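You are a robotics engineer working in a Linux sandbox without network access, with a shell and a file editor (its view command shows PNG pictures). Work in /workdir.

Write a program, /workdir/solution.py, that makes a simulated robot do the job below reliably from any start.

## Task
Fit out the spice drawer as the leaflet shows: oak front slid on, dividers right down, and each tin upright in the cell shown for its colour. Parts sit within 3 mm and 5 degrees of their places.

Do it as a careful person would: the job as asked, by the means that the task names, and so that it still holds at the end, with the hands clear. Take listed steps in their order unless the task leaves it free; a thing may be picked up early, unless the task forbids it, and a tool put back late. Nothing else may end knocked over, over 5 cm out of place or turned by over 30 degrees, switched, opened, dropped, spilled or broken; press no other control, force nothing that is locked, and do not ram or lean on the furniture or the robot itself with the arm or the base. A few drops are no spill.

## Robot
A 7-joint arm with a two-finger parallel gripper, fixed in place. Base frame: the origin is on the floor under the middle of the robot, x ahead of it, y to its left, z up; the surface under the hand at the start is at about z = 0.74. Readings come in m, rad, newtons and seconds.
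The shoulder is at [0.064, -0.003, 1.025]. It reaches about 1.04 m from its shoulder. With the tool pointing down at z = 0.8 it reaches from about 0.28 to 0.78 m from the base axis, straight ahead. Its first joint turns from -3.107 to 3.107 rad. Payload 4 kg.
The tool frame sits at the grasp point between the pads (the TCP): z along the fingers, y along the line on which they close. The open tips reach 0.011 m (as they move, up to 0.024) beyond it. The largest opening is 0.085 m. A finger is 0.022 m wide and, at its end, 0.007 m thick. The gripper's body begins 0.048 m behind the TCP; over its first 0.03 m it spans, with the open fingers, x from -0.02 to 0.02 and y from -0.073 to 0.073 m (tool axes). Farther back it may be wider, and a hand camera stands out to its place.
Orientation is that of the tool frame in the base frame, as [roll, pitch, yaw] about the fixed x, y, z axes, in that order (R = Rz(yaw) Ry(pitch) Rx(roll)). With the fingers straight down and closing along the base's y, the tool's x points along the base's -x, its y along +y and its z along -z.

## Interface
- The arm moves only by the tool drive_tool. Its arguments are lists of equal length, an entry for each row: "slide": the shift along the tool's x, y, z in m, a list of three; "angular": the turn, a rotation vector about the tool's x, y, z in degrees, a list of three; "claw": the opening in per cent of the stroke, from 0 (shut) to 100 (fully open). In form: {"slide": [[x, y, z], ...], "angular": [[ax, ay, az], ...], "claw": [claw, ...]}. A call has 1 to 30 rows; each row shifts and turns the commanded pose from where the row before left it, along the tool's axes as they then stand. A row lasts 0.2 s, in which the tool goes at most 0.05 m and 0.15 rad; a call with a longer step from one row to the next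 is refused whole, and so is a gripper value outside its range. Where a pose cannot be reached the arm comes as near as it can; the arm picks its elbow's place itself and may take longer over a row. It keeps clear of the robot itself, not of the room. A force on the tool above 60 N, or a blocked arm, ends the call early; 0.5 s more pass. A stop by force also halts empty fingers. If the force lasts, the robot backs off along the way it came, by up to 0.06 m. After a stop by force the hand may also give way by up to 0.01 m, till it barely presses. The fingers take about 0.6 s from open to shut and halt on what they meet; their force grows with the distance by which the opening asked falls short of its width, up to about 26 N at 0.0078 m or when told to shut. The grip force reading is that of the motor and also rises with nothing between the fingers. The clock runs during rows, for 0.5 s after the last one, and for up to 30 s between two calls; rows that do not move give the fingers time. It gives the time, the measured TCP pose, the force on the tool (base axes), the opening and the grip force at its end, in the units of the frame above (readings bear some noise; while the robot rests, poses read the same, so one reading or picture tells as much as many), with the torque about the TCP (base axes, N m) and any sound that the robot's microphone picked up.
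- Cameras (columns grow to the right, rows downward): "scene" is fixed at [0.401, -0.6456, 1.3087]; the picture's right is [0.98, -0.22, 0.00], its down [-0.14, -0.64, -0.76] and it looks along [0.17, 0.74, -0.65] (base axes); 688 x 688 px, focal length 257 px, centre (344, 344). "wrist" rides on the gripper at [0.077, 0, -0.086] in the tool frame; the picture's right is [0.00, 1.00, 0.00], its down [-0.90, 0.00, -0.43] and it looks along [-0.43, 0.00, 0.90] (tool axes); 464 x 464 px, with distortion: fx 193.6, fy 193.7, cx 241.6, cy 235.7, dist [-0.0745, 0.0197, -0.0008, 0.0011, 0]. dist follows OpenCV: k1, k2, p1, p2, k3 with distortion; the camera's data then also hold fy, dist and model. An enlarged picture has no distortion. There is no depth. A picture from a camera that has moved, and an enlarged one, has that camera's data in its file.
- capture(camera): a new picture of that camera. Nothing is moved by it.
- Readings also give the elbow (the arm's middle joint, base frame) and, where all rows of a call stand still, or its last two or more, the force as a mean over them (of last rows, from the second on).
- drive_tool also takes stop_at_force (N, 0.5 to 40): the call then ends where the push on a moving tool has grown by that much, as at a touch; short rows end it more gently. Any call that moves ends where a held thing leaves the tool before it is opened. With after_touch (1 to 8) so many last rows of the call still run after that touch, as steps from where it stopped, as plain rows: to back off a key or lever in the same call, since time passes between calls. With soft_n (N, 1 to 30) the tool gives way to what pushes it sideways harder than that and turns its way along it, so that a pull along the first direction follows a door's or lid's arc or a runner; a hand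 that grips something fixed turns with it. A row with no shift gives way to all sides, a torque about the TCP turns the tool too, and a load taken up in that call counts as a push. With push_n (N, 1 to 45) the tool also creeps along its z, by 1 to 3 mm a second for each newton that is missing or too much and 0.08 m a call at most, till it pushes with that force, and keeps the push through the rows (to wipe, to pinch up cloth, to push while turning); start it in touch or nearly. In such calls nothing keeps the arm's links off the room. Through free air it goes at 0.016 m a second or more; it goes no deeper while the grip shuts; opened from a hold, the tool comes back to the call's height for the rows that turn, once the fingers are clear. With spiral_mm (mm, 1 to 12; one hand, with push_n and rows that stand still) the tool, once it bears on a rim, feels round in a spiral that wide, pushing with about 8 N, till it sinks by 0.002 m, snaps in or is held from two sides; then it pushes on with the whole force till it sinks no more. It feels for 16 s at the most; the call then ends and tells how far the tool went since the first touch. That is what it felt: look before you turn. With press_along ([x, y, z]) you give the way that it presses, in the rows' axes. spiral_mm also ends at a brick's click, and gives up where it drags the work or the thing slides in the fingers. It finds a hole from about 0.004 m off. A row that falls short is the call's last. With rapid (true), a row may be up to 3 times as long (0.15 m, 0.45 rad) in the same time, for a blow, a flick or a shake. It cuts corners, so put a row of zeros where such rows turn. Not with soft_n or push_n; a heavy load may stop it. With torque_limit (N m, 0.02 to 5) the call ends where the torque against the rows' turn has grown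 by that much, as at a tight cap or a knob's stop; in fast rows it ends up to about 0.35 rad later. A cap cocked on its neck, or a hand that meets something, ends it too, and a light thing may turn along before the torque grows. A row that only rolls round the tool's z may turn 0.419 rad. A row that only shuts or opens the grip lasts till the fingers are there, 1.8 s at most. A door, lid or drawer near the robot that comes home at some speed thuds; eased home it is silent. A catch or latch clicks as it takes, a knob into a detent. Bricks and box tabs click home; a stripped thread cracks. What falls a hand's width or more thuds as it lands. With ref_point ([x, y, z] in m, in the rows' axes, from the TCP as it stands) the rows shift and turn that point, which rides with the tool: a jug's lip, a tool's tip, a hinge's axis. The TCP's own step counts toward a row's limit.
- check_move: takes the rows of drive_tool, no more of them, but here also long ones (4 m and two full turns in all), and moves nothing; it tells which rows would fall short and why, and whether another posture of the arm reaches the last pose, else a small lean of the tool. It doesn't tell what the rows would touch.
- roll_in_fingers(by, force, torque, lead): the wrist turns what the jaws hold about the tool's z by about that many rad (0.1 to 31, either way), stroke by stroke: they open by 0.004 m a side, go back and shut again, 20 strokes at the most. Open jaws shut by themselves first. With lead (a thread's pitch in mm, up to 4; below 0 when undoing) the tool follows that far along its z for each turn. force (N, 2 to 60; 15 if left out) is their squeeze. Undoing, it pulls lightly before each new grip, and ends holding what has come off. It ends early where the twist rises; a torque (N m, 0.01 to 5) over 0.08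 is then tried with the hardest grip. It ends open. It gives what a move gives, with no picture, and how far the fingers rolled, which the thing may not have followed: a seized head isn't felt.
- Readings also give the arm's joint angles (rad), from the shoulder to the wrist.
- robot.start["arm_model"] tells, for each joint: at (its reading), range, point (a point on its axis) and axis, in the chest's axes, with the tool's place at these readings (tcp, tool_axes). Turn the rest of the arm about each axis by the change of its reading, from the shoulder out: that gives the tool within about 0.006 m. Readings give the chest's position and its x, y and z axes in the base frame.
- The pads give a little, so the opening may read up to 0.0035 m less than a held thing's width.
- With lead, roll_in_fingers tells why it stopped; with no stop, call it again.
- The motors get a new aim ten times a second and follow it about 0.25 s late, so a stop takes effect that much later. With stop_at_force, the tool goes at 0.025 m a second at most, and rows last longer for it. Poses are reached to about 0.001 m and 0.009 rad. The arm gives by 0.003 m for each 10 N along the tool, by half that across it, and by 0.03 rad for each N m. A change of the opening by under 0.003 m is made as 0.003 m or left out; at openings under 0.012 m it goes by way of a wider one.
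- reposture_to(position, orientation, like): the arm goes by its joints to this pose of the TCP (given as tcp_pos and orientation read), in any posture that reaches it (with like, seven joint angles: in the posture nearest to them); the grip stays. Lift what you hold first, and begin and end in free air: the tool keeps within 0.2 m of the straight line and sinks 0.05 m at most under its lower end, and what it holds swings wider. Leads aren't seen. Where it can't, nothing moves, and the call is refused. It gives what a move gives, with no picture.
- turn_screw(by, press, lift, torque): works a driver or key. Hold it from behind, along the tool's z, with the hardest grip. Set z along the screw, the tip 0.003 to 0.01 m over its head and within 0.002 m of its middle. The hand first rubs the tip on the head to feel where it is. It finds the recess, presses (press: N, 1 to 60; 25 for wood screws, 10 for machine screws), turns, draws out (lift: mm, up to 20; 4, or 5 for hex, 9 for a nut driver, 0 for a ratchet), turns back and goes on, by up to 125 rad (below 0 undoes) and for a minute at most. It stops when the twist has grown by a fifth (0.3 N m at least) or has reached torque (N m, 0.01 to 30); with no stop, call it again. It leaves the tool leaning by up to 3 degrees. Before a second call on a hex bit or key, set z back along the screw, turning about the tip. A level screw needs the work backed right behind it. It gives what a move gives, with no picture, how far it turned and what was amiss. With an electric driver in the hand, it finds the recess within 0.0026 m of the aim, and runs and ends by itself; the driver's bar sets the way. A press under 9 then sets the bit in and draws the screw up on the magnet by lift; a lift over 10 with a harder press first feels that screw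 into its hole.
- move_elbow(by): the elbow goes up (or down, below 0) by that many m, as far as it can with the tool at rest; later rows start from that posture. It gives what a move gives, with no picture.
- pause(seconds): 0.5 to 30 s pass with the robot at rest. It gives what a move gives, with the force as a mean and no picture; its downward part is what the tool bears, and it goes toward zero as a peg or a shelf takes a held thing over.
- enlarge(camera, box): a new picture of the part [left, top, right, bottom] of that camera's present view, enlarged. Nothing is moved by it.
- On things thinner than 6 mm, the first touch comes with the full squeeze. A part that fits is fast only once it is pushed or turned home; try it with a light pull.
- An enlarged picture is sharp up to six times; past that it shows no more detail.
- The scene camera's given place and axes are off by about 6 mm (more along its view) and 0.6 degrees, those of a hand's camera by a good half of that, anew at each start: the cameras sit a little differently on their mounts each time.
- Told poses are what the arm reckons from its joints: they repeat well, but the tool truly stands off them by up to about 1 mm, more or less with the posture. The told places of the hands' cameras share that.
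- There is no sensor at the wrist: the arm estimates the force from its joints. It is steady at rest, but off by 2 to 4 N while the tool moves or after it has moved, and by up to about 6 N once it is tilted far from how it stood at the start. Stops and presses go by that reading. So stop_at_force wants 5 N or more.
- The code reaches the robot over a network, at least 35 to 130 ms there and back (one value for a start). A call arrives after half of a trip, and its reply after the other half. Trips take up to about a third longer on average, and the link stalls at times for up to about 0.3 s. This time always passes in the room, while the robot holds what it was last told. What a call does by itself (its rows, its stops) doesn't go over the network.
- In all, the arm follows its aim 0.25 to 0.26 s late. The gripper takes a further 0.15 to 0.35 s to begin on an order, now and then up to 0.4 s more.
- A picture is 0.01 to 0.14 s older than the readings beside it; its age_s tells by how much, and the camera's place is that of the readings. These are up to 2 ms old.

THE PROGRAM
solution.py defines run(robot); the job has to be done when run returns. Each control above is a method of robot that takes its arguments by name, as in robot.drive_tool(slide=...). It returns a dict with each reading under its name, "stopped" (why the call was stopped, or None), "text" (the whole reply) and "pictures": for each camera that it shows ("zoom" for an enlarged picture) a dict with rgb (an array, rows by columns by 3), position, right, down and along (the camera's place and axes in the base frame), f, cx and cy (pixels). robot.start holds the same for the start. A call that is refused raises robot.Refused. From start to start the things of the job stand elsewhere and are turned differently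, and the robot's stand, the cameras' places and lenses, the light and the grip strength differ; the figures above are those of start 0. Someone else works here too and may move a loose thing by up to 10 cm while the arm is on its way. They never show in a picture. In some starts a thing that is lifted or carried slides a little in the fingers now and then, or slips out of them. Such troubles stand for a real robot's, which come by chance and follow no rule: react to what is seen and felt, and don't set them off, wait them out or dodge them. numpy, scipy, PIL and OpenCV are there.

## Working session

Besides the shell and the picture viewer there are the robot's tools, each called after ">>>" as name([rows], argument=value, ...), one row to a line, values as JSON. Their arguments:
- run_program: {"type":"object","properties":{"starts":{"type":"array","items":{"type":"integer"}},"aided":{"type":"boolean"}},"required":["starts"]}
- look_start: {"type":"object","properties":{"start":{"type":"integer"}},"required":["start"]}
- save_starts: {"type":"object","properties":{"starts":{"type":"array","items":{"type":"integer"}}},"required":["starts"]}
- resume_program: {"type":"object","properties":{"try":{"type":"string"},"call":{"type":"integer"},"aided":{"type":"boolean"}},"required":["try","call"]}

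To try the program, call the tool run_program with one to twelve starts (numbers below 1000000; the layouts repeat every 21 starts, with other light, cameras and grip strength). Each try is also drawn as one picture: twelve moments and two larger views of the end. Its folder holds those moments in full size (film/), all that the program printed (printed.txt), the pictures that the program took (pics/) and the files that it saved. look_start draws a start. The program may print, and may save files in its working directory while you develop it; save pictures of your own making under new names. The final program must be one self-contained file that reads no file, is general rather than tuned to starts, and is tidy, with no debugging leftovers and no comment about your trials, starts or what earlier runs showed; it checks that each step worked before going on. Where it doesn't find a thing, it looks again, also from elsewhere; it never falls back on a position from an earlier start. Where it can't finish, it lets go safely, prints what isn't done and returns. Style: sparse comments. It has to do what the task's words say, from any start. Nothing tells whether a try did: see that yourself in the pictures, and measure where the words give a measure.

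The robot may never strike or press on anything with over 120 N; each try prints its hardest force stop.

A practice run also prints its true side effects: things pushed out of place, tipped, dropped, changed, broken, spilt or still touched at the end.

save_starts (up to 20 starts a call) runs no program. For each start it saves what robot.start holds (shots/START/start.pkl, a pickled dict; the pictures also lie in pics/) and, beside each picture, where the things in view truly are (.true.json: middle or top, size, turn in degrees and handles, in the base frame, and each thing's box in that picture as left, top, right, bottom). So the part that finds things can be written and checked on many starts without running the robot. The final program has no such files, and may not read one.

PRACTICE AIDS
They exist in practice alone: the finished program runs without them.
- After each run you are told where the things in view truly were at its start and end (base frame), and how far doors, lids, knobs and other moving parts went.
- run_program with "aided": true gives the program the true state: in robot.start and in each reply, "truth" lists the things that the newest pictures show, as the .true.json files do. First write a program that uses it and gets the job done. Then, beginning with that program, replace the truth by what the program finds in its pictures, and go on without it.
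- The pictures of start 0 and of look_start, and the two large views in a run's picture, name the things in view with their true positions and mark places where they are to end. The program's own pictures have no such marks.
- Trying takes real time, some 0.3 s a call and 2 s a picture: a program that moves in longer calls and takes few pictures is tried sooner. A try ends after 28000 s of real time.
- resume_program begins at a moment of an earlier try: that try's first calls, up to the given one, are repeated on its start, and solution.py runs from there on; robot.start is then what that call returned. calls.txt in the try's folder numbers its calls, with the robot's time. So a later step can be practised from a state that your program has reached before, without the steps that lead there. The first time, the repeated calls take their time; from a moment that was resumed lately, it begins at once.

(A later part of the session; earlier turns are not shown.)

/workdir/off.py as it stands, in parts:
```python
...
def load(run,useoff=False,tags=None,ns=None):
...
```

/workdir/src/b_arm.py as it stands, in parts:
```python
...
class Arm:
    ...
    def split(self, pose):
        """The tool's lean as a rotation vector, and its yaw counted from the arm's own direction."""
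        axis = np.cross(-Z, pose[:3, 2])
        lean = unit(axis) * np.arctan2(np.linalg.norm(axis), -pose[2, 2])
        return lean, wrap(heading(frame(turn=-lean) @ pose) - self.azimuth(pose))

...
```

```bash
cd /workdir && cat src/d_fit.py src/c_cam.py src/dev.py; cat build.sh ex.sh; ls dev; cat runs/053_start121/printed.txt
```

```text
class Shape:
    """Points along a part's edges, each with its direction and the normals of the faces that show it."""

    def __init__(self, size, lines, spacing):
        rows = []
        for a, b, *faces in lines:
            a, b = np.array(a, float), np.array(b, float)
            count = max(2, int(np.linalg.norm(b - a) / spacing))
            for s in (np.arange(count) + 0.75) / (count + 0.5):
                rows.append([a + s * (b - a), unit(b - a), faces[0], faces[-1]])
        rows = np.array(rows)
        self.size, self.points, self.along, self.faces = size, rows[:, 0], rows[:, 1], rows[:, 2:]

    def corners(self, margin=0.0):
        return box_corners(self.size * [-0.5, -0.5, -1] - margin, self.size * [0.5, 0.5, 0] + margin)

    def hull(self):
        return self.corners()

    def outline(self):
        top = (np.abs(self.points[:, 2]) < 1e-6) & (np.abs(self.along[:, 2]) < 1e-6)
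        return self.points[top], self.along[top]

    def seen(self, viewer):
        return (np.einsum('ij,ikj->ik', unit(viewer - self.points), self.faces) > 0.08).any(1)

    def edges(self, viewer):
        seen = self.seen(viewer)
        return self.points[seen], self.along[seen]


class OpenBox(Shape):
    def seen(self, viewer):
        rays = viewer - self.points
        at_rim = self.points[:, :2] - rays[:, :2] * self.points[:, 2:] / rays[:, 2:]
        room = self.size[:2] / 2 - WALL + 1e-4
        inside = (np.abs(self.points[:, :2]) < room).all(1)
        return super().seen(viewer) & (~inside | (np.abs(at_rim) < room).all(1))


class Cylinder(Shape):
    """A tin with rounded rims, of which so much shows below its top."""

    def __init__(self, showing, rounding=0.0006):
        angles = np.arange(40) * 2 * np.pi / 40
        self.out = np.stack([np.cos(angles), np.sin(angles), 0 * angles], 1)
        self.size, self.showing = TIN, showing
        self.points, self.along = self.out * TIN[0] / 2, np.cross(Z, self.out)
        self.rims = [self.out * (TIN[0] / 2 - rounding) - depth * Z for depth in (rounding, TIN[2] - rounding)]

    def hull(self):
        return np.vstack([self.points, self.points - TIN[2] * Z])

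    def edges(self, viewer):
        radius, distance = TIN[0] / 2, np.linalg.norm(viewer[:2])
        facing = self.out @ viewer > radius
        top = facing | (viewer[2] > 0)
        foot = (facing | (viewer[2] < -TIN[2])) & (self.showing >= TIN[2])
        points, along = [self.rims[0][top], self.rims[1][foot]], [self.along[top], self.along[foot]]
        if distance > 1.5 * radius:
            depths = np.arange(0.004, self.showing - 0.003, 0.005)
            for angle in np.arctan2(viewer[1], viewer[0]) + np.array([1, -1]) * np.arccos(radius / distance):
                points.append(radius * np.array([np.cos(angle), np.sin(angle), 0]) - np.outer(depths, Z))
                along.append(np.tile(Z, (len(depths), 1)))
        return np.vstack(points), np.vstack(along)


def mirrored(lines, axes):
    for axis in axes:
        lines = lines + [[np.array(v, float) * (1 - 2 * axis) for v in line] for line in lines]
    return lines


def drawer_shape():
    """Its x points to the end with the dovetail rails."""
    (a, b), h, g, deep = DRAWER[:2] / 2, DRAWER[2], 0.0034, 0.004
    c, d = a - WALL, b - WALL
    lines = [[(0, b, 0), (a, b, 0), Z], [(a, 0, 0), (a, b, 0), Z], [(c, g, 0), (c, d, 0), Z],
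             [(c, g, 0), (c + deep, g, 0), Z], [(c, g, -0.001), (c, g, -0.045), -X],
             [(a, b, 0), (a, b, -h), X, Y], [(0, d, 0), (GROOVES[2] - g, d, 0), Z]]
    for x in GROOVES[2:]:
        lines += [[(x + g, d, 0), (min(x + PITCH - g, c), d, 0), Z], [(x - g, d + deep, 0), (x + g, d + deep, 0), Z]]
        for side in (x - g, x + g):
            lines += [[(side, d, 0), (side, d + deep, 0), Z], [(side, d, -0.001), (side, d, -0.045), -Y]]
    return OpenBox(DRAWER, mirrored(lines, (X, Y)), 0.004)


def rails_shape():
    x, lines = DRAWER[0] / 2 + 0.007, []
    for y in (0.0322, 0.0478):
        lines.append([(x, y, -0.007), (x, y, -DRAWER[2]), X])
    lines += [[(x, 0.033, -DRAWER[2]), (x, 0.047, -DRAWER[2]), X], [(x - 0.001, 0.034, -0.004), (x - 0.001, 0.046, -0.004), Z]]
    return Shape(DRAWER, mirrored(lines, (Y,)), 0.003)


def rack_shape():
    a, b = RACK[:2] / 2
    lines = [[(0, y, 0), (a, y, 0), Z] for y in (0.004, RACK_PITCH - 0.004, RACK_PITCH + 0.004, b)]
    lines += [[(a - 0.006, y - 0.003, 0), (a - 0.006, y + 0.003, 0), Z] for y in (0, RACK_PITCH)]
    return Shape(RACK, mirrored(lines + [[(a, 0, 0), (a, b, 0), Z]], (X, Y)), 0.004)


def front_marks():
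    """The dovetail grooves are in the front's +y face, the finger pull in the other."""
    b, h, (pull, _, deep) = FRONT[1] / 2, FRONT[2], PULL
    lines = [[(0.034, b, -0.036), (0.046, b, -0.036), Y]] + [[(x, b, -0.036), (x, b, -h), Y] for x in (0.034, 0.046)]
    return mirrored(lines + [[(pull / 2, -b, 0), (pull / 2, -b, -deep), -Y], [(0, -b, -deep), (pull / 2, -b, -deep), -Y]], (X,))


def front_shape():
    (a, b), h, pull, back = FRONT[:2] / 2, FRONT[2], PULL[0] / 2, PULL[1] - FRONT[1] / 2
    lines = [[(0, b, 0), (a, b, 0), Z, Y], [(a, b, 0), (a, -b, 0), Z, X], [(pull, -b, 0), (a, -b, 0), Z, -Y],
             [(pull, -b, 0), (pull, back, 0), Z], [(0, back, 0), (pull, back, 0), Z, -Y],
             [(a, b, 0), (a, b, -h), X, Y], [(a, -b, 0), (a, -b, -h), X, -Y],
             [(0, b, -h), (a, b, -h), Y, -Z], [(0, -b, -h), (a, -b, -h), -Y, -Z], [(a, b, -h), (a, -b, -h), X, -Z]]
    return Shape(FRONT, mirrored(lines, (X,)) + front_marks(), 0.003)


def divider_marks(slots):
    """The long divider's slots are open at the top, a short one's single slot at the bottom."""
    b, h, g = LONG[1] / 2, LONG[2], 0.0034
    lines = [[(x + s * g, b, -0.004 if x else 0.004 - h), (x + s * g, b, -h / 2), Y] for x in slots for s in (-1, 1) if x + s * g > 0]
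    return mirrored(lines, (X, Y))


def divider_shape(size, slots, showing):
    """A divider of which so much shows below its top."""
    (a, b), h, mouth = size[:2] / 2, size[2], 0.005
    ends = [0] + [x + s * mouth for x in slots for s in (-1, 1) if x] + [a]
    lines = [[(x0, b, 0), (x1, b, 0), Z, Y] for x0, x1 in zip(ends[::2], ends[1::2])]
    lines += [[(x, 0, 0), (x, b, 0), Z] for x in ends[1:]]
    if showing:
        lines += [[(a, b, 0), (a, b, -showing), X, Y]]
    if showing >= h:
        lines += [[(0, b, -h), (a, b, -h), Y, -Z], [(a, 0, -h), (a, b, -h), X, -Z]]
    return Shape(size, mirrored(lines, (X, Y)) + divider_marks([x for x in slots if showing >= (h / 2 if x else h)]), 0.003)


def edge_field(image):
    """Per pixel, a bounded edge strength with twice the direction of the edge's normal as its phase."""
    gx, gy = cv2.Sobel(image, -1, 1, 0, scale=1 / 8), cv2.Sobel(image, -1, 0, 1, scale=1 / 8)
    tensor = np.dstack([(gx * gx - gy * gy).sum(2), 2 * (gx * gy).sum(2)])
    power = np.linalg.norm(tensor, axis=2, keepdims=True)
    return tensor / (power + 1e-6) * power / (power + 6 * np.sqrt(power) + 12)


def plane_field(shots, area, height, cell):
    """The shots' mean edge field on a level plane, with the plane's points."""
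    xs, ys = np.arange(area[0], area[1], cell), np.arange(area[2], area[3], cell)
    grid = np.dstack([*np.meshgrid(xs, ys), np.full((len(ys), len(xs)), height)])
    total, weights = 0, 0
    for shot in shots:
        uv = shot.pixels(grid)
        rays = shot.pose[:3, 3] - grid
        shows = cv2.erode(shot.shows(uv).astype(np.uint8), np.ones((3, 3), np.uint8))
        weight = (shows * unit(rays)[..., 2] ** 3).astype(np.float32)[..., None]
        blur = cell * shot.f / rays[0, 0, 2] / 2.5
        tone = cv2.GaussianBlur(shot.tone, (0, 0), blur) if blur > 0.6 else shot.tone
        total, weights = total + edge_field(shot.sample(tone, uv)) * weight, weights + weight
    return cv2.GaussianBlur(total / (weights + 0.25), (0, 0), 0.6), grid


def balance(along):
    """Weights for edge points that keep the long edges from outvoting the short ones."""
    group = np.abs(along).argmax(1)
    weights = np.bincount(group)[group] ** -0.6
    return weights / weights.sum()


def search(shots, shape, area, height, yaws, count, cell=0.002, apart=0.02):
    """The level poses at which the shape's top outline matches best."""
    points, along = shape.outline()
    half = int(np.linalg.norm(points[:, :2], axis=1).max() / cell) + 2
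    pad = half * cell
    field, grid = plane_field(shots, np.add(area, [-pad, pad, -pad, pad]), height, cell)
    spectrum = fft2(field[..., 0] + 1j * field[..., 1], [next_fast_len(n) for n in grid.shape[:2]])
    grid = grid[half:-half, half:-half]
    best, best_yaw = np.full(grid.shape[:2], -1, np.float32), np.zeros(grid.shape[:2])
    for yaw in yaws:
        cols, rows = (apply(frame(turn=yaw * Z), points)[:, :2] / cell + half).T
        phase = -np.exp(2j * (np.arctan2(along[:, 1], along[:, 0]) + yaw)) * balance(along)
        kernel = np.zeros(spectrum.shape, np.complex64)
        for dr, dc in itertools.product((0, 1), repeat=2):
            share = np.abs(1 - dr - rows % 1) * np.abs(1 - dc - cols % 1)
            np.add.at(kernel, (rows.astype(int) + dr, cols.astype(int) + dc), phase * share)
        score = ifft2(spectrum * fft2(kernel).conj()).real[:len(best), :best.shape[1]]
        best_yaw[score > best] = yaw
        best = np.maximum(best, score).astype(np.float32)
    poses = []
    for _ in range(count):
        row, col = np.unravel_index(best.argmax(), best.shape)
        if best[row, col] <= 0:
            break
        poses.append(frame(grid[row, col], best_yaw[row, col] * Z))
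        cv2.circle(best, (int(col), int(row)), int(apart / cell), -1, -1)
    return poses


def sift(shots, shape, turns, shifts, count, blur=0.0025):
    """Tries each of the poses in turns at each of the shifts; gives the best shift of the best few."""
    scores = np.zeros((len(turns), len(shifts)))
    for shot in shots:
        middle = turns[0][:3, 3] + shifts.mean(0)
        if not shot.shows(shot.pixels(middle + box_corners((-0.04, -0.04, 0), (0.04, 0.04, 0)))).any():
            continue
        field = edge_field(shot.tone) * shot.free[..., None]
        field = cv2.GaussianBlur(field, (0, 0), blur * shot.f / np.linalg.norm(middle - shot.pose[:3, 3]))
        moves = (shifts @ shot.pose[:3, :3]).astype(np.float32).T[:, :, None]
        for score, pose in zip(scores, turns):
            seen = inv(shot.pose) @ pose
            points, along = shape.edges(inv(seen)[:3, 3])
            chosen = np.searchsorted(np.cumsum(balance(along)), np.arange(0.5, 48) / 48)
            q, along = apply(seen, points[chosen]), along[chosen] @ seen[:3, :3].T
            way = along[:, :2] - q[:, :2] / q[:, 2:] * along[:, 2:]
            phase = -(way @ [1, 1j]) ** 2 / ((way ** 2).sum(1) + 0.1) / len(q)
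            x, y, z = moves + q.T.astype(np.float32)[:, None]
            zoom = np.float32(shot.f) / np.maximum(z, 0.004)
            values = cv2.remap(field, x * zoom + np.float32(shot.centre[0]), y * zoom + np.float32(shot.centre[1]), cv2.INTER_LINEAR)
            score += values.reshape(len(shifts), -1) @ np.c_[phase.real, phase.imag].ravel().astype(np.float32)
    return [frame(shifts[scores[k].argmax()]) @ turns[k] for k in np.argsort(-scores.max(1))[:count]]


def behind_drawer(points, viewer):
    """Which points beside the drawer, given in its frame, it hides from the viewer."""
    rays = viewer - points
    at_rim = points[:, :2] - rays[:, :2] * points[:, 2:] / rays[:, 2:]
    within, crosses = ((np.abs(xy) < DRAWER[:2] / 2).all(1) for xy in (points[:, :2], at_rim))
    return (points[:, 2] < 0) & crosses & ~within


def project_edges(shot, shape, pose):
    """The edge points that the shot shows: place and direction on the part; pixel, normal and pixels per metre."""
    points, along = shape.edges(apply(inv(pose), shot.pose[:3, 3]))
    uv = shot.pixels(apply(pose, points))
    step = shot.pixels(apply(pose, points + 1e-4 * along)) - uv
    scale = shot.f / np.maximum(apply(inv(shot.pose) @ pose, points)[:, 2], 0.004)
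    keep = shot.shows(uv) & (np.linalg.norm(step, axis=1) > 0.2e-4 * scale)
    if shot.drawer:
        keep &= ~behind_drawer(*[apply(inv(shot.drawer.pose), p) for p in (apply(pose, points), shot.pose[:3, 3])])
    return points[keep], along[keep], uv[keep], unit(step[keep])[:, ::-1] * [1, -1], scale[keep]


def without(shot, things, drawer):
    """A copy of the shot with the edges of these things, and what is behind the drawer, masked out."""
    masked = copy.copy(shot)
    masked.free, masked.drawer = shot.free.copy(), drawer
    for thing in things:
        _, _, uv, _, scale = project_edges(shot, thing.shape, thing.pose)
        for centre, radius in zip(np.round(uv).astype(int).tolist(), np.ceil(0.002 * scale).astype(int).tolist()):
            cv2.circle(masked.free, centre, radius, 0, -1)
    return masked


def nearest_edges(shot, uv, normals, reach):
    """For each point, how far along its normal the picture's edge lies, and how much to trust that."""
    steps = np.arange(-np.ceil(reach) - 1.5, np.ceil(reach) + 1.6, 0.5)
    line = uv[:, None] + steps[:, None] * normals[:, None]
    sideways = normals[:, None, ::-1] * [1, -1]
    strips = np.array([shot.sample(shot.smooth, line + k * sideways) for k in (-2, 0, 2)])
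    profile = strips.mean(0)
    slope = np.linalg.norm(profile[:, 2:] - profile[:, :-2], axis=2)
    across = np.linalg.norm(strips[2] - strips[0], axis=2)[:, 2:-2] / 4
    left, middle, right = slope[:, :-2], slope[:, 1:-1], slope[:, 2:]
    strength = np.clip(middle - 2 * across - 1.5, 0, None) * (middle >= left) * (middle >= right)
    trust = strength / (strength + 4)
    k = (np.sqrt(strength) * np.exp(-(steps[2:-2] / reach) ** 2)).argmax(1)
    left, middle, right, trust = (a[np.arange(len(uv)), k] for a in (left, middle, right, trust))
    return steps[2:-2][k] + np.clip(0.25 * (left - right) / np.minimum(left - 2 * middle + right, -1e-6), -0.5, 0.5), trust


def fit(shots, shape, pose, slack, reaches=(0.004, 0.002, 0.001, 0.001), calibrate=None):
    """Pulls the pose onto the pictures' edges; slack is its leeway along and about its own axes.

    Given the pose as each shot alone shows it (calibrate), the camera's offset is solved for too.
    """
    eye, start = shots[0].eye, pose
    alone, calibrate = calibrate, calibrate is not None
    prior = np.r_[slack, np.array([0.003] * 3 + [0.006] * 3) if calibrate else np.zeros(6)].clip(1e-7) ** -2
    for reach in reaches:
        found = []
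        for shot, guess in zip(shots, alone or [pose] * len(shots)):
            points, _, uv, normals, scale = project_edges(shot, shape, guess)
            if len(points) >= 6:
                pixels = np.clip(reach * np.median(scale), 1.5, 30)
                shift, trust = nearest_edges(shot, uv, normals, pixels)
                found.append((shot, points, uv + shift[:, None] * normals, normals, trust, max(pixels / 3, 0.5)))
        widths, alone = (30, 10, 4, 2, 1) if alone else (1, 1, 1), None
        for width in widths:
            hessian = np.diag(prior)
            moved = inv(start) @ pose
            gradient = prior * np.r_[moved[:3, 3], rotvec(moved), eye.offset[:3, 3], rotvec(eye.offset)] * np.repeat([1, calibrate], 6)
            for shot, points, targets, normals, trust, spread in found:
                seen = inv(shot.pose) @ pose
                q = apply(seen, points)
                miss = ((shot.pixels(apply(pose, points)) - targets) * normals).sum(1)
                pull = np.c_[normals, -(normals * q[:, :2]).sum(1) / q[:, 2]] * shot.f / q[:, 2:]
                own = pull @ seen[:3, :3]
                jacobian = np.c_[own, np.cross(points, own), -pull, -np.cross(q, pull)]
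                weight = trust / (1 + (miss / spread / width) ** 2) ** 2 / (3 * spread) ** 2
                hessian += jacobian.T @ (jacobian * weight[:, None])
                gradient += jacobian.T @ (weight * miss)
            change = -np.linalg.solve(hessian, gradient)
            pose = pose @ frame(change[:3], change[3:6])
            if calibrate:
                eye.offset = eye.offset @ frame(change[6:9], change[9:])
    return pose


def as_each_shows(shots, shape, pose):
    """The pose shifted a little to suit each shot, since views from far apart never quite agree."""
    return [fit([shot], shape, pose, (0.002, 0.002, 0.002, 0, 0, 0), (0.002, 0.001)) for shot in shots]


def support(shots, shape, poses):
    """How well the pictures bear out the shape's edges at one pose, or one for each, from 0 to 1."""
    total, count = np.zeros(3), np.zeros(3)
    for shot, pose in zip(shots, np.broadcast_to(poses, (len(shots), 4, 4))):
        points, along, uv, normals, scale = project_edges(shot, shape, pose)
        if len(points) >= 6:
            near = max(0.8, 0.0005 * np.median(scale))
            shift, trust = nearest_edges(shot, uv, normals, 2 * near)
            group = np.abs(along).argmax(1)
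            total += np.bincount(group, trust * np.exp(-0.5 * (shift / near) ** 2), 3)
            count += np.bincount(group, minlength=3)
    say = np.sqrt(count)
    return float(np.exp(say @ np.log(total / (count + 3) + 0.03) / say.sum())) if count.any() else 0.0


def best_fit(shots, shape, poses, slack, **options):
    """The best supported of these poses once fitted, and its support."""
    fits = [fit(shots, shape, pose, slack, **options) for pose in poses]
    return max(((pose, support(shots, shape, pose)) for pose in fits), key=lambda f: f[1], default=(None, 0.0))




def camera_pose(picture):
    axes = np.array([picture['right'], picture['down'], picture['along']]).T
    return frame(picture['position'], Rotation.from_matrix(axes).as_matrix())


class Shot:
    """An enlarged wrist picture, with the hand and what it holds masked out."""

    def __init__(self, picture, eye, width):
        self.eye, self.told, self.drawer = eye, camera_pose(picture), None
        self.rgb = np.asarray(picture['rgb'], np.float32)
        self.size = np.array(self.rgb.shape[1::-1])
        self.f, self.centre = picture['f'], np.array([picture['cx'], picture['cy']]) - 0.5
        self.smooth = cv2.GaussianBlur(self.rgb, (0, 0), 0.7)
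        self.tone = np.log(self.smooth + 60) * 160
        self.tool = self.told @ inv(eye.mount)
        self.free = np.ones(self.rgb.shape[:2], np.uint8)
        for part in hand_parts(width)[:-2]:
            self.hide(apply(self.tool, part))

    @property
    def pose(self):
        return self.told @ self.eye.offset

    def pixels(self, points):
        q = apply(inv(self.pose), points)
        return q[..., :2] / np.maximum(q[..., 2:], 0.004) * self.f + self.centre

    def hide(self, points):
        hull = cv2.convexHull(np.clip(self.pixels(points), -2e4, 2e4).astype(np.int32))
        cv2.fillConvexPoly(self.free, hull, 0)
        cv2.polylines(self.free, [hull], True, 0, int(self.f / 35) + 2)

    def shows(self, uv):
        inside = ((uv > 3) & (uv < self.size - 4)).all(-1)
        u, v = np.moveaxis(np.clip(uv, 0, self.size - 1).astype(int), -1, 0)
        return inside & (self.free[v, u] > 0)

    def sample(self, image, uv):
        uv = uv.astype(np.float32)
        return cv2.remap(image, uv[..., 0], uv[..., 1], cv2.INTER_LINEAR, borderMode=cv2.BORDER_REPLICATE)


class Eye:
    """The wrist camera; offset is where it truly sits relative to its told place."""

    def __init__(self, robot, arm):
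        self.robot, self.arm = robot, arm
        self.lens = robot.start['pictures']['wrist']
        self.mount = inv(arm.pose) @ camera_pose(self.lens)
        self.offset = np.eye(4)

    def look(self, points=None):
        """A picture enlarged to the part of the view that holds these points."""
        lens, size = self.lens, self.lens['rgb'].shape[0]
        low, high = np.zeros(2), np.full(2, size)
        if points is not None:
            q = apply(inv(self.arm.pose @ self.mount), points)
            xy = q[:, :2] / np.maximum(q[:, 2:], 0.02)
            r2 = np.minimum((xy ** 2).sum(1, keepdims=True), 2.5)
            uv = xy * (1 + lens['dist'][0] * r2 + lens['dist'][1] * r2 ** 2) * lens['f'] + [lens['cx'], lens['cy']]
            low, high = np.clip(uv.min(0) - 8, 0, size), np.clip(uv.max(0) + 8, 0, size)
        side = int(max((high - low).max(), size / 5))
        left, top = np.clip((low + high - side) / 2, 0, size - side).astype(int).tolist()
        reply = self.robot.enlarge(camera='wrist', box=[left, top, left + side, top + side])
        record(reply, self)  # DEV
        return Shot(reply['pictures']['zoom'], self, self.arm.width)


import pickle, sys  # DEV
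np.set_printoptions(precision=4, suppress=True, linewidth=220)  # DEV
_REC = {'n': 0, 'tag': ''}  # DEV
def log(*a):  # DEV
    import os  # DEV
    with open('log.txt', 'a') as f: print(*[np.round(x, 4 if np.abs(x).max() < 1.3 and np.abs(x).max() > 0.5 and len(x) == 3 and x[2] > 0.7 else 3) if isinstance(x, np.ndarray) and x.size else x for x in a], file=f)  # DEV
def tag(t):  # DEV
    _REC['tag'] = t; log('==', t)  # DEV
def record(reply, eye):  # DEV
    pic = reply['pictures']['zoom']; _REC.setdefault('truths', []).append(reply.get('truth') or [])  # DEV
    _REC['n'] += 1  # DEV
    d = {k: v for k, v in pic.items() if k != 'rgb'}  # DEV
    d.update(held=_REC.get('held'), truth=reply.get('truth'), t=reply.get('t'), n=_REC['n'], tag=_REC['tag'], width=eye.arm.width, mount=eye.mount, offset=eye.offset.copy(), tool=eye.arm.pose.copy())  # DEV
    with open('shots.pkl', 'ab') as f: pickle.dump(d, f)  # DEV
    log('   shot', _REC['n'], _REC['tag'])  # DEV
def near_truth(reply, pose):  # DEV
    T = [t for t in reply.get('truth') or [] if 'box' not in t['name'] and np.linalg.norm(np.array(t['centre']) - pose[:3, 3]) < 0.055]  # DEV
    if not T: return ''  # DEV
    t = min(T, key=lambda t: np.linalg.norm(np.array(t['centre']) - apply(pose, [0.01, 0, 0.02])))  # DEV
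    return '<%s %s h%d t%s>' % (t['name'][:5], np.round(apply(inv(pose), t['centre']) * 1e3, 1), round((t['foot_top_z'][1] - t['foot_top_z'][0]) * 1e3), t['tilt'])  # DEV
#!/bin/bash
# build.sh [final]
cd /workdir
if [ "$1" = final ]; then cat src/[a-y]_*.py | grep -v '# DEV$' > solution.py
else cat src/a_geom.py src/dev.py src/[b-y]_*.py > solution.py; fi
python3 -m py_compile solution.py && wc -l solution.py && python3 chk.py
#!/bin/bash
# ex.sh file : dev build plus an experiment's run()
cd /workdir; cat src/a_geom.py src/dev.py src/[b-y]_*.py "$1" > solution.py; python3 -m py_compile solution.py && wc -l solution.py && python3 chk.py
base0.py
e1.py
e10.py
e11.py
e12.py
e13.py
e14.py
e15.py
e16.py
e2.py
e3.py
e4.py
e5.py
e6.py
e7.py
e8.py
e9.py
gather.py
kin0.py
mess.py
nutmeg tin: the tin slipped out of the fingers
nutmeg tin: the fingers missed the tin
nutmeg tin: the tin is out of reach
nutmeg tin: the tin is out of reach
nutmeg tin: the tin is out of reach
nutmeg tin: the tin is out of reach
juniper tin: the tin is out of reach
juniper tin: the tin is out of reach
Not done: nutmeg tin
```

```bash
cd /workdir && ls runs/053_start121 && ls *.py && cat mo.py && grep -n enlarge runs/053_start121/calls.txt | sed -n 1,5p; wc -l runs/053_start121/calls.txt; ls runs/053_start121/pics | head -5; cat runs/053_start121/pics/$(ls runs/053_start121/pics | grep json | sed -n 5p)
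```

```text
calls.txt
film
film.png
pics
printed.txt
solution.py
chk.py
final_049.py
final_050.py
final_053.py
lay.py
meas.py
meas2.py
meas3.py
mo.py
mont.py
off.py
res.py
slips.py
solution.py
st_slide.py
st_weave.py
t.py
t1.py
t10.py
t11.py
t12.py
t13.py
t14.py
t15.py
t16.py
t17.py
t18.py
t19.py
t2.py
t20.py
t21.py
t22.py
t23.py
t24.py
t25.py
t26.py
t27.py
t28.py
t29.py
t3.py
t30.py
t3b.py
t4.py
t5.py
t6.py
t7.py
t8.py
t9.py
tr.py
v.py
v2.py
vt.py
import cv2,numpy as np,json,sys
run,ns,cols,sz=sys.argv[1],sys.argv[2].split(','),int(sys.argv[3]),int(sys.argv[4])
ims=[]
for n in ns:
    n='%03d'%int(n)
    im=cv2.resize(cv2.imread(f'{run}/pics/{n}_zoom.png'),(sz,sz),interpolation=cv2.INTER_AREA); p=json.load(open(f'{run}/pics/{n}_zoom.json'))['position']
    cv2.putText(im,n+' '+str(np.round(p,2)),(4,14),0,0.42,(0,255,255),1); ims.append(im)
ims+=[np.zeros_like(ims[0])]*(-len(ims)%cols)
cv2.imwrite('/tmp/a.png',np.vstack([np.hstack(ims[i:i+cols]) for i in range(0,len(ims),cols)]))
4:4 12.8 s enlarge
6:6 15.4 s enlarge
8:8 18.6 s enlarge
10:10 21.8 s enlarge
12:12 24.5 s enlarge
709 runs/053_start121/calls.txt
000_scene.json
000_scene.png
000_wrist.json
000_wrist.png
005_zoom.json
{"position": [0.4704, -0.1996, 1.1809], "right": [0.0036, -1.0, 0.0011], "down": [-0.9729, -0.0033, 0.231], "along": [-0.231, -0.0019, -0.9729], "f": 289.0, "cx": 230.9, "cy": 354.1, "age_s": 0.035}
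```

```bash
cd /workdir && cat dev/e9.py dev/e11.py; cat src/b_arm.py
```

```text
def spill(job, tin, rng, lean):
    """Dev: lifts a tin and lets it go leaning, a little above the table."""
    arm = job.arm
    job.locate(tin); job.pick(tin)
    base = raised(tin.pose, rng.uniform(0.02, 0.06))
    axis = arm.aim[:3, 1] * rng.choice([-1, 1])
    job.carry(turned_about(base, base[:3, 3] - 0.04 * Z, axis * lean))
    arm.go(width=0.07, wait=6, free=False)
    job.part, arm.load = None, np.zeros(3)
    arm.go(arm.aim @ frame(-0.04 * Z), step=0.02); arm.go(job.high(arm.aim))


def run(robot):
    job = Job(robot); arm = job.arm
    job.take_stock()
    rng = np.random.default_rng(int(abs(robot.start['tcp_pos'][0]) * 1e4) + 1)
    tins = [t for t in job.loose if t.kind is TIN_KIND]
    for k in rng.permutation(10)[:2]:
        try: spill(job, tins[k], rng, 33 * DEG)
        except Trouble as e: log('mess', e); job.let_go()
    log('TROUBLE (made on purpose)', arm.t)
    job.review = lambda: None
    orig = job.fit_part
    def fit_part(step):
        if step.kind is not FRONT_KIND: raise KeyboardInterrupt
        orig(step)
    job.fit_part = fit_part
    try: job.run()
    except KeyboardInterrupt: pass


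def run(robot):
    """Dev: lets each tin go upright from some height by opening the fingers."""
    job = Job(robot); arm = job.arm
    job.take_stock()
    tins = [t for t in job.loose if t.kind is TIN_KIND]
    for k, tin in enumerate(tins):
        h = (0.04, 0.06, 0.085)[k % 3]
        try:
            job.locate(tin); job.pick(tin)
            job.carry(raised(tin.pose, h))
            arm.go(width=0.06, wait=8, free=False)
            job.part, arm.load = None, np.zeros(3)
            arm.go(job.high(arm.aim), width=0.08, wait=3)
            shot = job.eye.look(tin.corners(0.05))
            g = search([shot], tin.shape, around(tin.pose, 0.04), tin.pose[2, 3], [0.0], 2)
            pose, score = best_fit([shot], tin.shape, g, ON_TABLE)
            print(h, 'moved %.0f mm' % (gap(pose, tin.pose) * 1e3), 'support %.2f' % score)
            tin.pose = pose
        except Trouble as e:
            print(h, e); job.let_go()
class Trouble(Exception):
    """A step did not work out."""


class Slipped(Trouble):
    """The held part has left the fingers."""


class Missing(Trouble):
    """A part is nowhere to be seen."""


class Arm:
    """Drives the tool along straight paths and keeps track of the pose that it is told to hold."""

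    def __init__(self, robot):
        self.robot = robot
        start, model = robot.start, robot.start['arm_model']
        chest = frame(start['chest position'], np.array(start['chest axes']).T)
        joints = apply(chest, model['point'])
        self.shoulder = np.array([*joints[0, :2], joints[1, 2]])
        self.hand = np.linalg.norm(apply(chest, model['tcp']) - joints[5])
        self.upper, self.fore = np.linalg.norm(joints[3] - joints[1]), np.linalg.norm(joints[5] - joints[3])
        self.claw = 100.0
        self.load = np.zeros(3)
        self.note(start, True)

    def note(self, reply, anew=False):
        self.pose = frame(reply['tcp_pos'], Rotation.from_euler('xyz', reply['orientation']).as_matrix())
        self.width, self.joints, self.stopped = reply['width'], reply['joint angles'], reply['stopped']
        self.force = np.array(reply['ft_force']); self.t = reply['t']; self.elbow = np.array(reply['elbow']); self.torque = np.array(reply['torque']); self.truth = near_truth(reply, self.pose)  # DEV
        if anew:
            self.aim, self.readings = self.pose.copy(), 0

    def azimuth(self, pose):
        return np.arctan2(*(pose[:2, 3] - self.shoulder[:2])[::-1])

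    def to_wrist(self, pose):
        return pose[:3, 3] - self.hand * pose[:3, 2] - self.shoulder

    def spare_reach(self, pose):
        return self.upper + self.fore - 0.008 - np.linalg.norm(self.to_wrist(pose))

    def can_reach(self, pose):
        """Whether the arm gets there with its elbow up and the wrist bent down, neither too little nor too far."""
        span = self.to_wrist(pose)
        length, along = np.linalg.norm(span), unit(span)
        cosine = np.clip((length ** 2 + self.fore ** 2 - self.upper ** 2) / (2 * length * self.fore), -1, 1)
        forearm = along * cosine - unit(Z - along * along[2]) * np.sqrt(1 - cosine ** 2)
        down = np.cross(unit(np.cross(Z, along)), forearm)
        bend = np.arccos(forearm @ pose[:3, 2])
        return self.spare_reach(pose) > 0 and length > 0.3 and down @ pose[:3, 2] > 0 and 0.35 < bend < 1.95

    def within_reach(self, pose):
        """Leans the tool about the foot of what it holds, just enough to reach."""
        pivot = apply(pose, self.load)
        axis = unit(np.cross(Z, self.shoulder - pivot))
        for _ in range(40):
            short = -self.spare_reach(pose)
            if short <= 0:
                break
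            pose = turned_about(pose, pivot, axis * min(0.05, 2.5 * short + 1e-4))
        return pose

    def split(self, pose):
        """The tool's lean as a rotation vector, and its yaw counted from the arm's own direction."""
        axis = np.cross(-Z, pose[:3, 2])
        lean = unit(axis) * np.arctan2(np.linalg.norm(axis), -pose[2, 2])
        return lean, wrap(heading(frame(turn=-lean) @ pose) - self.azimuth(pose))

    def path(self, start, end, step):
        """Poses from start to end that never turn the wrist through its dead zone."""
        (lean0, yaw0), (lean1, yaw1) = self.split(start), self.split(end)
        yaw0, yaw1 = yaw0 + self.azimuth(start), yaw1 + self.azimuth(end)
        foot0, foot1 = apply(start, self.load), apply(end, self.load)
        turn = np.hypot(yaw1 - yaw0, np.linalg.norm(lean1 - lean0))
        count = max(1, int(np.ceil(max(np.linalg.norm(foot1 - foot0) / step, turn / 0.13))))
        poses = []
        for s in np.arange(1, count + 1) / count:
            pose = frame(foot0 + s * (foot1 - foot0), lean0 + s * (lean1 - lean0))
            poses.append(self.within_reach(pose @ tool_down((0, 0, 0), yaw0 + s * (yaw1 - yaw0)) @ frame(-self.load)))
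        return poses

    def go(self, *targets, step=0.04, width=None, wait=0, free=True, **options):
        """Moves through the targets; True if nothing stopped it. With free, the tool ends in open air."""
        if width is not None:
            self.claw = float(np.clip(width / 0.085 * 100, 0, 100))
        rows, last = [], self.aim
        for target in targets:
            for pose in self.path(last, target, step):
                move = inv(last) @ pose
                count = int(max(np.linalg.norm(move[:3, 3]) / 0.049, np.linalg.norm(rotvec(move)) / 0.148)) + 1
                for k in range(1, count + 1):
                    rows.append(last @ frame(move[:3, 3] * k / count, rotvec(move) * k / count))
                last = pose
        rows += [last] * wait
        for first in range(0, len(rows), 30):
            slides, turns, aim = [], [], self.aim
            for pose in rows[first:first + 30]:
                # The robot rounds its rows, so each one makes up for what the last left over.
                move = inv(aim) @ pose
                slides.append(np.round(move[:3, 3], 4).tolist())
                turns.append(np.round(rotvec(move) / DEG, 2).tolist())
                aim = aim @ frame(slides[-1], np.multiply(turns[-1], DEG))
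            self.note(self.robot.drive_tool(slide=slides, angular=turns, claw=[self.claw] * len(slides), **options))
            self.aim = aim
            miss = inv(self.aim) @ self.pose
            log('   go', round(self.t, 1), self.aim[:3, 3], 'miss', (self.pose[:3, 3] - self.aim[:3, 3]) * 1e3, rotvec(miss) / DEG, 'F', self.force, 'w', self.width, 'el %.2f' % self.elbow[2], 'q', np.round(self.joints, 1), self.truth, (self.stopped or '')[:110])  # DEV
            if self.stopped or (free and np.linalg.norm(miss[:3, 3]) > 0.006):
                self.aim, self.readings = self.pose.copy(), 0
                return False
            if free and targets:
                # Each move lands a little off at random, so the mean of the readings tells the aim.
                self.readings += 1
                share = 1 / min(self.readings, 8)
                self.aim = self.aim @ frame(miss[:3, 3] * share, rotvec(miss) * share)
        return True

    def unwind(self, pose):
        """Rises well above the table and goes to the pose in an elbow-up posture."""
        self.go(raised(self.aim, max(TABLE + 0.3 - self.aim[2, 3], 0)))
        pose = self.within_reach(pose)
        like = [self.azimuth(pose), 0.5, 0.0, 1.2, 0.0, 1.3, self.split(pose)[1]]
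        angles = Rotation.from_matrix(pose[:3, :3]).as_euler('xyz').tolist()
        try:
            self.note(self.robot.reposture_to(position=pose[:3, 3].tolist(), orientation=angles, like=[float(q) for q in like]), True)
        except self.robot.Refused:
            self.go(pose)
```

```bash
cd /workdir && python3 - <<'E'
import json,glob,numpy as np
for f in sorted(glob.glob('runs/053_start121/pics/*_zoom.json')):
    n=int(f.split('/')[-1][:3])
    if n>=360:
        d=json.load(open(f)); print(n,np.round(d['position'],2),np.round(d['along'],2),round(d['f']))
E
cat off.py | head -60; cat t30.py
```

```text
360 [ 0.54 -0.22  1.  ] [-0.3  0.3 -0.9] 279
362 [ 0.59 -0.63  0.97] [-0.19  0.23 -0.95] 538
363 [ 0.59 -0.63  0.97] [-0.19  0.23 -0.95] 242
371 [ 0.58 -0.62  1.04] [-0.17  0.2  -0.97] 700
378 [ 0.47 -0.5   1.18] [-0.23 -0.   -0.97] 289
380 [ 0.47 -0.2   1.18] [-0.23 -0.   -0.97] 289
382 [0.47 0.1  1.18] [-0.23 -0.   -0.97] 289
384 [0.47 0.4  1.18] [-0.23 -0.   -0.97] 289
386 [0.66 0.36 1.18] [-0.23 -0.   -0.97] 289
388 [0.66 0.09 1.18] [-0.23 -0.   -0.97] 289
390 [ 0.66 -0.18  1.18] [-0.23  0.   -0.97] 289
392 [ 0.66 -0.45  1.18] [-0.18 -0.04 -0.98] 289
395 [ 0.44 -0.54  1.13] [ 0.48  0.07 -0.87] 203
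397 [ 0.57 -0.54  1.14] [-0.24  0.25 -0.94] 180
399 [ 0.58 -0.41  1.13] [-0.1  -0.47 -0.87] 215
402 [ 0.83 -0.44  0.98] [ 0.5   0.18 -0.85] 343
404 [ 0.91 -0.33  1.  ] [ 0.17 -0.29 -0.94] 375
406 [ 0.83 -0.25  0.94] [ 0.45 -0.61 -0.65] 349
408 [0.9  0.31 1.01] [ 0.11  0.23 -0.97] 403
410 [0.82 0.42 0.99] [ 0.46 -0.22 -0.86] 358
412 [0.73 0.33 0.95] [ 0.76  0.14 -0.63] 366
415 [ 0.68 -0.11  0.99] [ 0.42  0.11 -0.9 ] 477
417 [ 0.82 -0.17  0.99] [ 0.25  0.4  -0.88] 388
420 [ 0.91 -0.07  1.01] [-0.09 -0.04 -1.  ] 468
422 [ 0.53 -0.09  0.97] [ 0.42  0.11 -0.9 ] 472
424 [ 0.72 -0.22  0.97] [-0.05  0.43 -0.9 ] 433
426 [ 0.86 -0.03  0.98] [-0.35 -0.06 -0.93] 480
428 [ 0.69 -0.06  0.99] [ 0.41  0.14 -0.9 ] 466
430 [ 0.83 -0.11  0.99] [ 0.25  0.42 -0.87] 386
432 [ 0.92 -0.01  1.01] [-0.09 -0.01 -1.  ] 471
434 [0.78 0.35 0.97] [ 0.5   0.65 -0.57] 335
436 [0.87 0.41 1.04] [ 0.18  0.44 -0.88] 404
438 [0.8  0.53 1.03] [ 0.48 -0.06 -0.87] 382
449 [0.47 0.4  1.18] [-0.23 -0.   -0.97] 289
451 [0.47 0.1  1.18] [-0.23  0.   -0.97] 289
453 [ 0.47 -0.2   1.18] [-0.23  0.   -0.97] 289
455 [ 0.47 -0.5   1.18] [-0.23  0.   -0.97] 289
457 [ 0.66 -0.44  1.18] [-0.18 -0.05 -0.98] 289
459 [ 0.66 -0.18  1.18] [-0.23 -0.   -0.97] 289
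462 [0.66 0.09 1.18] [-0.23 -0.   -0.97] 289
464 [0.66 0.36 1.18] [-0.23 -0.   -0.97] 289
466 [0.77 0.31 0.95] [ 0.32  0.6  -0.73] 204
468 [0.85 0.4  0.99] [ 0.02  0.25 -0.97] 224
470 [0.76 0.5  0.98] [ 0.41 -0.18 -0.89] 214
473 [0.9  0.32 1.01] [ 0.12  0.22 -0.97] 410
475 [0.81 0.42 0.99] [ 0.47 -0.22 -0.85] 368
477 [0.73 0.33 0.95] [ 0.76  0.15 -0.63] 383
480 [ 0.69 -0.15  1.  ] [ 0.49  0.08 -0.87] 499
482 [ 0.84 -0.21  1.  ] [ 0.3   0.37 -0.88] 384
484 [ 0.92 -0.1   1.03] [-0.02 -0.08 -1.  ] 456
486 [ 0.84 -0.42  1.02] [ 0.45  0.18 -0.87] 347
488 [ 0.91 -0.3   1.03] [ 0.18 -0.33 -0.93] 399
490 [ 0.82 -0.23  0.97] [ 0.51 -0.58 -0.64] 366
496 [ 0.47 -0.5   1.18] [-0.23 -0.   -0.97] 289
498 [ 0.47 -0.2   1.18] [-0.24 -0.   -0.97] 289
500 [0.47 0.1  1.18] [-0.23 -0.   -0.97] 289
502 [0.47 0.4  1.18] [-0.23  0.   -0.97] 289
504 [0.66 0.36 1.18] [-0.23  0.   -0.97] 289
506 [0.66 0.09 1.18] [-0.23  0.   -0.97] 289
508 [ 0.66 -0.18  1.18] [-0.23  0.   -0.97] 289
510 [ 0.65 -0.45  1.18] [-0.18 -0.05 -0.98] 289
513 [ 0.78 -0.32  0.97] [ 0.85 -0.14 -0.5 ] 329
515 [ 0.86 -0.4   1.02] [ 0.58  0.17 -0.8 ] 349
517 [ 0.94 -0.29  1.05] [ 0.28 -0.29 -0.91] 379
520 [ 0.69 -0.15  1.  ] [ 0.49  0.08 -0.87] 499
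522 [ 0.84 -0.21  1.  ] [ 0.3   0.38 -0.88] 382
524 [ 0.92 -0.11  1.03] [-0.02 -0.08 -1.  ] 456
526 [ 0.75 -0.31  0.95] [ 0.79 -0.13 -0.6 ] 367
528 [ 0.84 -0.4   1.  ] [ 0.49  0.22 -0.85] 368
530 [ 0.92 -0.29  1.02] [ 0.17 -0.25 -0.95] 404
535 [ 0.47 -0.5   1.18] [-0.23 -0.   -0.97] 289
537 [ 0.47 -0.2   1.18] [-0.24 -0.   -0.97] 289
539 [0.47 0.1  1.18] [-0.23  0.   -0.97] 289
541 [0.47 0.4  1.18] [-0.23 -0.   -0.97] 289
543 [0.66 0.36 1.18] [-0.23  0.   -0.97] 289
545 [0.66 0.09 1.18] [-0.23  0.   -0.97] 289
547 [ 0.66 -0.18  1.18] [-0.23  0.   -0.97] 289
549 [ 0.66 -0.45  1.18] [-0.18 -0.05 -0.98] 289
553 [ 0.78 -0.32  0.96] [ 0.86 -0.14 -0.5 ] 324
555 [ 0.86 -0.4   1.02] [ 0.59  0.18 -0.79] 343
557 [ 0.94 -0.29  1.05] [ 0.28 -0.29 -0.92] 380
562 [ 0.47 -0.5   1.18] [-0.23 -0.   -0.97] 289
564 [ 0.47 -0.2   1.18] [-0.23 -0.   -0.97] 289
566 [0.47 0.1  1.18] [-0.23  0.   -0.97] 289
568 [0.47 0.4  1.18] [-0.23  0.   -0.97] 289
570 [0.66 0.36 1.18] [-0.23  0.   -0.97] 289
572 [0.66 0.09 1.18] [-0.23  0.   -0.97] 289
574 [ 0.66 -0.18  1.18] [-0.23  0.   -0.97] 289
576 [ 0.65 -0.45  1.18] [-0.18 -0.04 -0.98] 289
579 [ 0.78 -0.32  0.96] [ 0.86 -0.14 -0.49] 326
581 [ 0.86 -0.4   1.02] [ 0.59  0.17 -0.79] 347
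584 [ 0.94 -0.29  1.05] [ 0.29 -0.3  -0.91] 378
589 [ 0.47 -0.5   1.18] [-0.23 -0.   -0.97] 289
591 [ 0.47 -0.2   1.18] [-0.23 -0.   -0.97] 289
593 [0.47 0.1  1.18] [-0.24  0.   -0.97] 289
595 [0.47 0.4  1.18] [-0.24  0.01 -0.97] 289
597 [0.66 0.36 1.18] [-0.24  0.   -0.97] 289
599 [0.66 0.09 1.18] [-0.23  0.   -0.97] 289
601 [ 0.66 -0.18  1.18] [-0.23  0.   -0.97] 289
603 [ 0.65 -0.45  1.18] [-0.18 -0.04 -0.98] 289
605 [ 0.78 -0.32  0.96] [ 0.86 -0.14 -0.49] 325
607 [ 0.86 -0.4   1.02] [ 0.59  0.17 -0.79] 344
609 [ 0.94 -0.29  1.05] [ 0.29 -0.3  -0.91] 379
614 [ 0.47 -0.5   1.18] [-0.23 -0.   -0.97] 289
616 [ 0.47 -0.2   1.18] [-0.23  0.   -0.97] 289
619 [0.47 0.1  1.18] [-0.23  0.   -0.97] 289
621 [0.47 0.4  1.18] [-0.23  0.   -0.97] 289
623 [0.66 0.36 1.18] [-0.23  0.   -0.97] 289
625 [0.66 0.09 1.18] [-0.23  0.   -0.97] 289
627 [ 0.66 -0.18  1.18] [-0.23  0.   -0.97] 289
629 [ 0.66 -0.45  1.18] [-0.18 -0.05 -0.98] 289
631 [ 0.86 -0.43  0.98] [ 0.59  0.14 -0.8 ] 313
633 [ 0.94 -0.32  1.  ] [ 0.3  -0.34 -0.89] 356
635 [ 0.86 -0.24  0.93] [ 0.55 -0.62 -0.56] 327
638 [0.9  0.32 1.01] [ 0.11  0.22 -0.97] 412
640 [0.81 0.42 0.99] [ 0.48 -0.22 -0.85] 364
642 [0.73 0.33 0.95] [ 0.76  0.15 -0.63] 382
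645 [ 0.53 -0.09  0.97] [ 0.42  0.11 -0.9 ] 469
647 [ 0.72 -0.22  0.97] [-0.06  0.43 -0.9 ] 435
649 [ 0.86 -0.03  0.98] [-0.35 -0.06 -0.93] 480
651 [ 0.69 -0.15  1.  ] [ 0.5   0.08 -0.86] 499
653 [ 0.84 -0.21  1.  ] [ 0.31  0.37 -0.88] 377
655 [ 0.92 -0.1   1.03] [-0.01 -0.09 -1.  ] 452
660 [ 0.47 -0.5   1.18] [-0.23 -0.   -0.97] 289
662 [ 0.47 -0.2   1.18] [-0.23 -0.   -0.97] 289
664 [0.47 0.1  1.18] [-0.23  0.   -0.97] 289
666 [0.47 0.4  1.18] [-0.23 -0.   -0.97] 289
668 [0.66 0.36 1.18] [-0.23  0.   -0.97] 289
671 [0.66 0.09 1.18] [-0.23  0.01 -0.97] 289
673 [ 0.66 -0.18  1.18] [-0.23 -0.   -0.97] 289
675 [ 0.66 -0.45  1.18] [-0.18 -0.05 -0.98] 289
677 [ 0.86 -0.24  0.97] [ 0.33  0.35 -0.88] 397
679 [ 0.94 -0.13  0.99] [ 0.03 -0.13 -0.99] 404
681 [ 0.84 -0.04  0.96] [ 0.39 -0.48 -0.79] 396
683 [0.9  0.32 1.01] [ 0.11  0.22 -0.97] 410
685 [0.81 0.42 0.99] [ 0.47 -0.22 -0.85] 368
687 [0.73 0.33 0.95] [ 0.76  0.15 -0.63] 380
691 [ 0.53 -0.09  0.97] [ 0.42  0.11 -0.9 ] 472
693 [ 0.72 -0.22  0.97] [-0.05  0.43 -0.9 ] 433
695 [ 0.86 -0.03  0.98] [-0.35 -0.06 -0.93] 480
697 [ 0.76 -0.13  0.97] [ 0.7   0.06 -0.71] 382
699 [ 0.86 -0.2   1.01] [ 0.33  0.37 -0.87] 376
701 [ 0.94 -0.09  1.03] [ 0.05 -0.12 -0.99] 444
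703 [0.71 0.07 0.99] [-0.    0.43 -0.9 ] 509
705 [0.8  0.24 0.99] [-0.4   0.01 -0.92] 406
707 [0.7  0.41 0.99] [ 0.07 -0.4  -0.92] 508
709 [ 0.6  -0.66  1.03] [-0.01  0.07 -1.  ] 517
711 [ 0.63 -0.53  1.01] [-0.17 -0.45 -0.87] 454
713 [ 0.51 -0.45  1.01] [ 0.17 -0.42 -0.89] 486
727 [ 0.32 -0.65  0.97] [ 0.37  0.21 -0.9 ] 498
729 [ 0.52 -0.65  0.97] [-0.19  0.34 -0.92] 377
731 [ 0.62 -0.48  0.97] [-0.36 -0.23 -0.9 ] 491
744 [ 0.48 -0.56  1.  ] [ 0.46  0.1  -0.88] 460
746 [ 0.61 -0.56  1.01] [-0.27  0.28 -0.92] 358
748 [ 0.61 -0.43  1.  ] [-0.12 -0.45 -0.89] 392
751 [ 0.53 -0.51  0.96] [-0.11  0.41 -0.9 ] 577
752 [ 0.53 -0.51  0.96] [-0.12  0.41 -0.9 ] 262
759 [ 0.54 -0.51  1.03] [-0.12  0.42 -0.9 ] 652
762 [ 0.6  -0.39  1.01] [-0.3  0.3 -0.9] 539
767 [ 0.54 -0.34  1.  ] [-0.3  0.3 -0.9] 278
"""offline helpers: rebuild Shots from a run folder"""
import pickle,glob,json,sys,re,time,types,os
import numpy as np,cv2
from PIL import Image
exec(''.join(open(f).read() for f in ['src/a_geom.py']+sorted(glob.glob('src/[b-y]_*.py'))))
np.set_printoptions(precision=4,suppress=True,linewidth=220)
def log(*a): pass
def tag(*a): pass
def load(run,useoff=False,tags=None,ns=None):
    R=[];f=open(run+'/shots.pkl','rb')
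    while 1:
        try:R.append(pickle.load(f))
        except EOFError:break
    fs=[p for p in sorted(glob.glob(run+'/pics/*zoom.png'),key=lambda p:int(os.path.basename(p).split('_')[0]))]
    fs=fs[len(fs)-len(R):]
    eye=types.SimpleNamespace(mount=R[0]['mount'],offset=R[-1]['offset'].copy() if useoff else np.eye(4))
    out=[]
    for r,p in zip(R,fs):
        if tags and not any(r['tag'].startswith(t) for t in tags): continue
        if ns and r['n'] not in ns: continue
        r['rgb']=np.array(Image.open(p).convert('RGB')); s=Shot(r,eye,r['width']); s.tag=r['tag']; s.n=r['n']; s.path=p; s.rec=r; out.append(s)
    return out,eye
def truth(start):
    T={}
    for c in('scene','wrist'):
        for t in json.load(open(f'shots/{start%21}/pics/000_{c}.true.json'))['things']: T[t['name'],tuple(t['centre'])]=t
    return list(T.values())
def startno(run): return int(re.search(r'start(\d+)',run)[1])
def overlay(s,items,sc=1,mask=True):
    im=cv2.resize(s.rgb.astype(np.uint8),None,fx=sc,fy=sc,interpolation=cv2.INTER_CUBIC)
    if mask:
        cs,_=cv2.findContours(cv2.resize(s.free,None,fx=sc,fy=sc),cv2.RETR_LIST,cv2.CHAIN_APPROX_SIMPLE); cv2.drawContours(im,cs,-1,(0,255,255),1)
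    for shape,pose in items:
        for u in project_edges(s,shape,pose)[2]: cv2.circle(im,(int((u[0]+.5)*sc),int((u[1]+.5)*sc)),1,(0,0,255),-1 )
    cv2.putText(im,f'{s.n} {s.tag}',(3,14),0,.5,(0,255,255),1)
    return im
def mont(ims,cols,out='m.png',sz=None):
    if sz: ims=[cv2.resize(i,(sz,sz),interpolation=cv2.INTER_AREA) for i in ims]
    ims=list(ims)
    while len(ims)%cols: ims.append(ims[0]*0)
    Image.fromarray(np.vstack([np.hstack(ims[i:i+cols]) for i in range(0,len(ims),cols)])).save(out)
def near_truth(*a): return ''
from t26 import *
def case(run,dr,rk,mid,h,tl):
    job,part=mk(run)
    job.drawer.pose=frame((*dr[:2],0.798),dr[2]*DEG*Z); job.rack.pose=frame((*rk[:2],0.758),rk[2]*DEG*Z)
    part.pose=frame(mid,h*DEG*Z)@frame(turn=tl*DEG*X)@frame(0.022*Z)
    t=time.time(); d=job.plan_drag(part)
    bare=copy.copy(job); bare.loose=[]
    print(run,round(time.time()-t,1),part.pose[:3,3], d and (d.tools[0][:3,3],heading(d.tools[0])/DEG,d.ghosts[-1].middle(),len(d.tools),[(b.kind.name,b.pose[:2,3]) for b in d.blockers]))
    print([(w[-1][:2].round(3).tolist(),round(float(bare.drag_tools(part,w)[1])*1e3,1)) for w in itertools.islice(bare.drag_ways(part),4)])
case('runs/046_start69',(0.5722,-0.006,-90),(0.736,0.021,101),(0.662,-0.058,0.743),90,90)
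case('runs/046_start71',(0.562,-0.1145,-88),(0.714,-0.0685,89),(0.642,-0.008,0.757),92,-45)
case('runs/046_start72',(0.5588,-0.0585,-87),(0.7123,-0.034,89),(0.641,0.029,0.756),92,-47)
```

```bash
cd /workdir && python3 mo.py runs/053_start121 378,392,386,388,390,384 3 464
```

```text
(no output)
```

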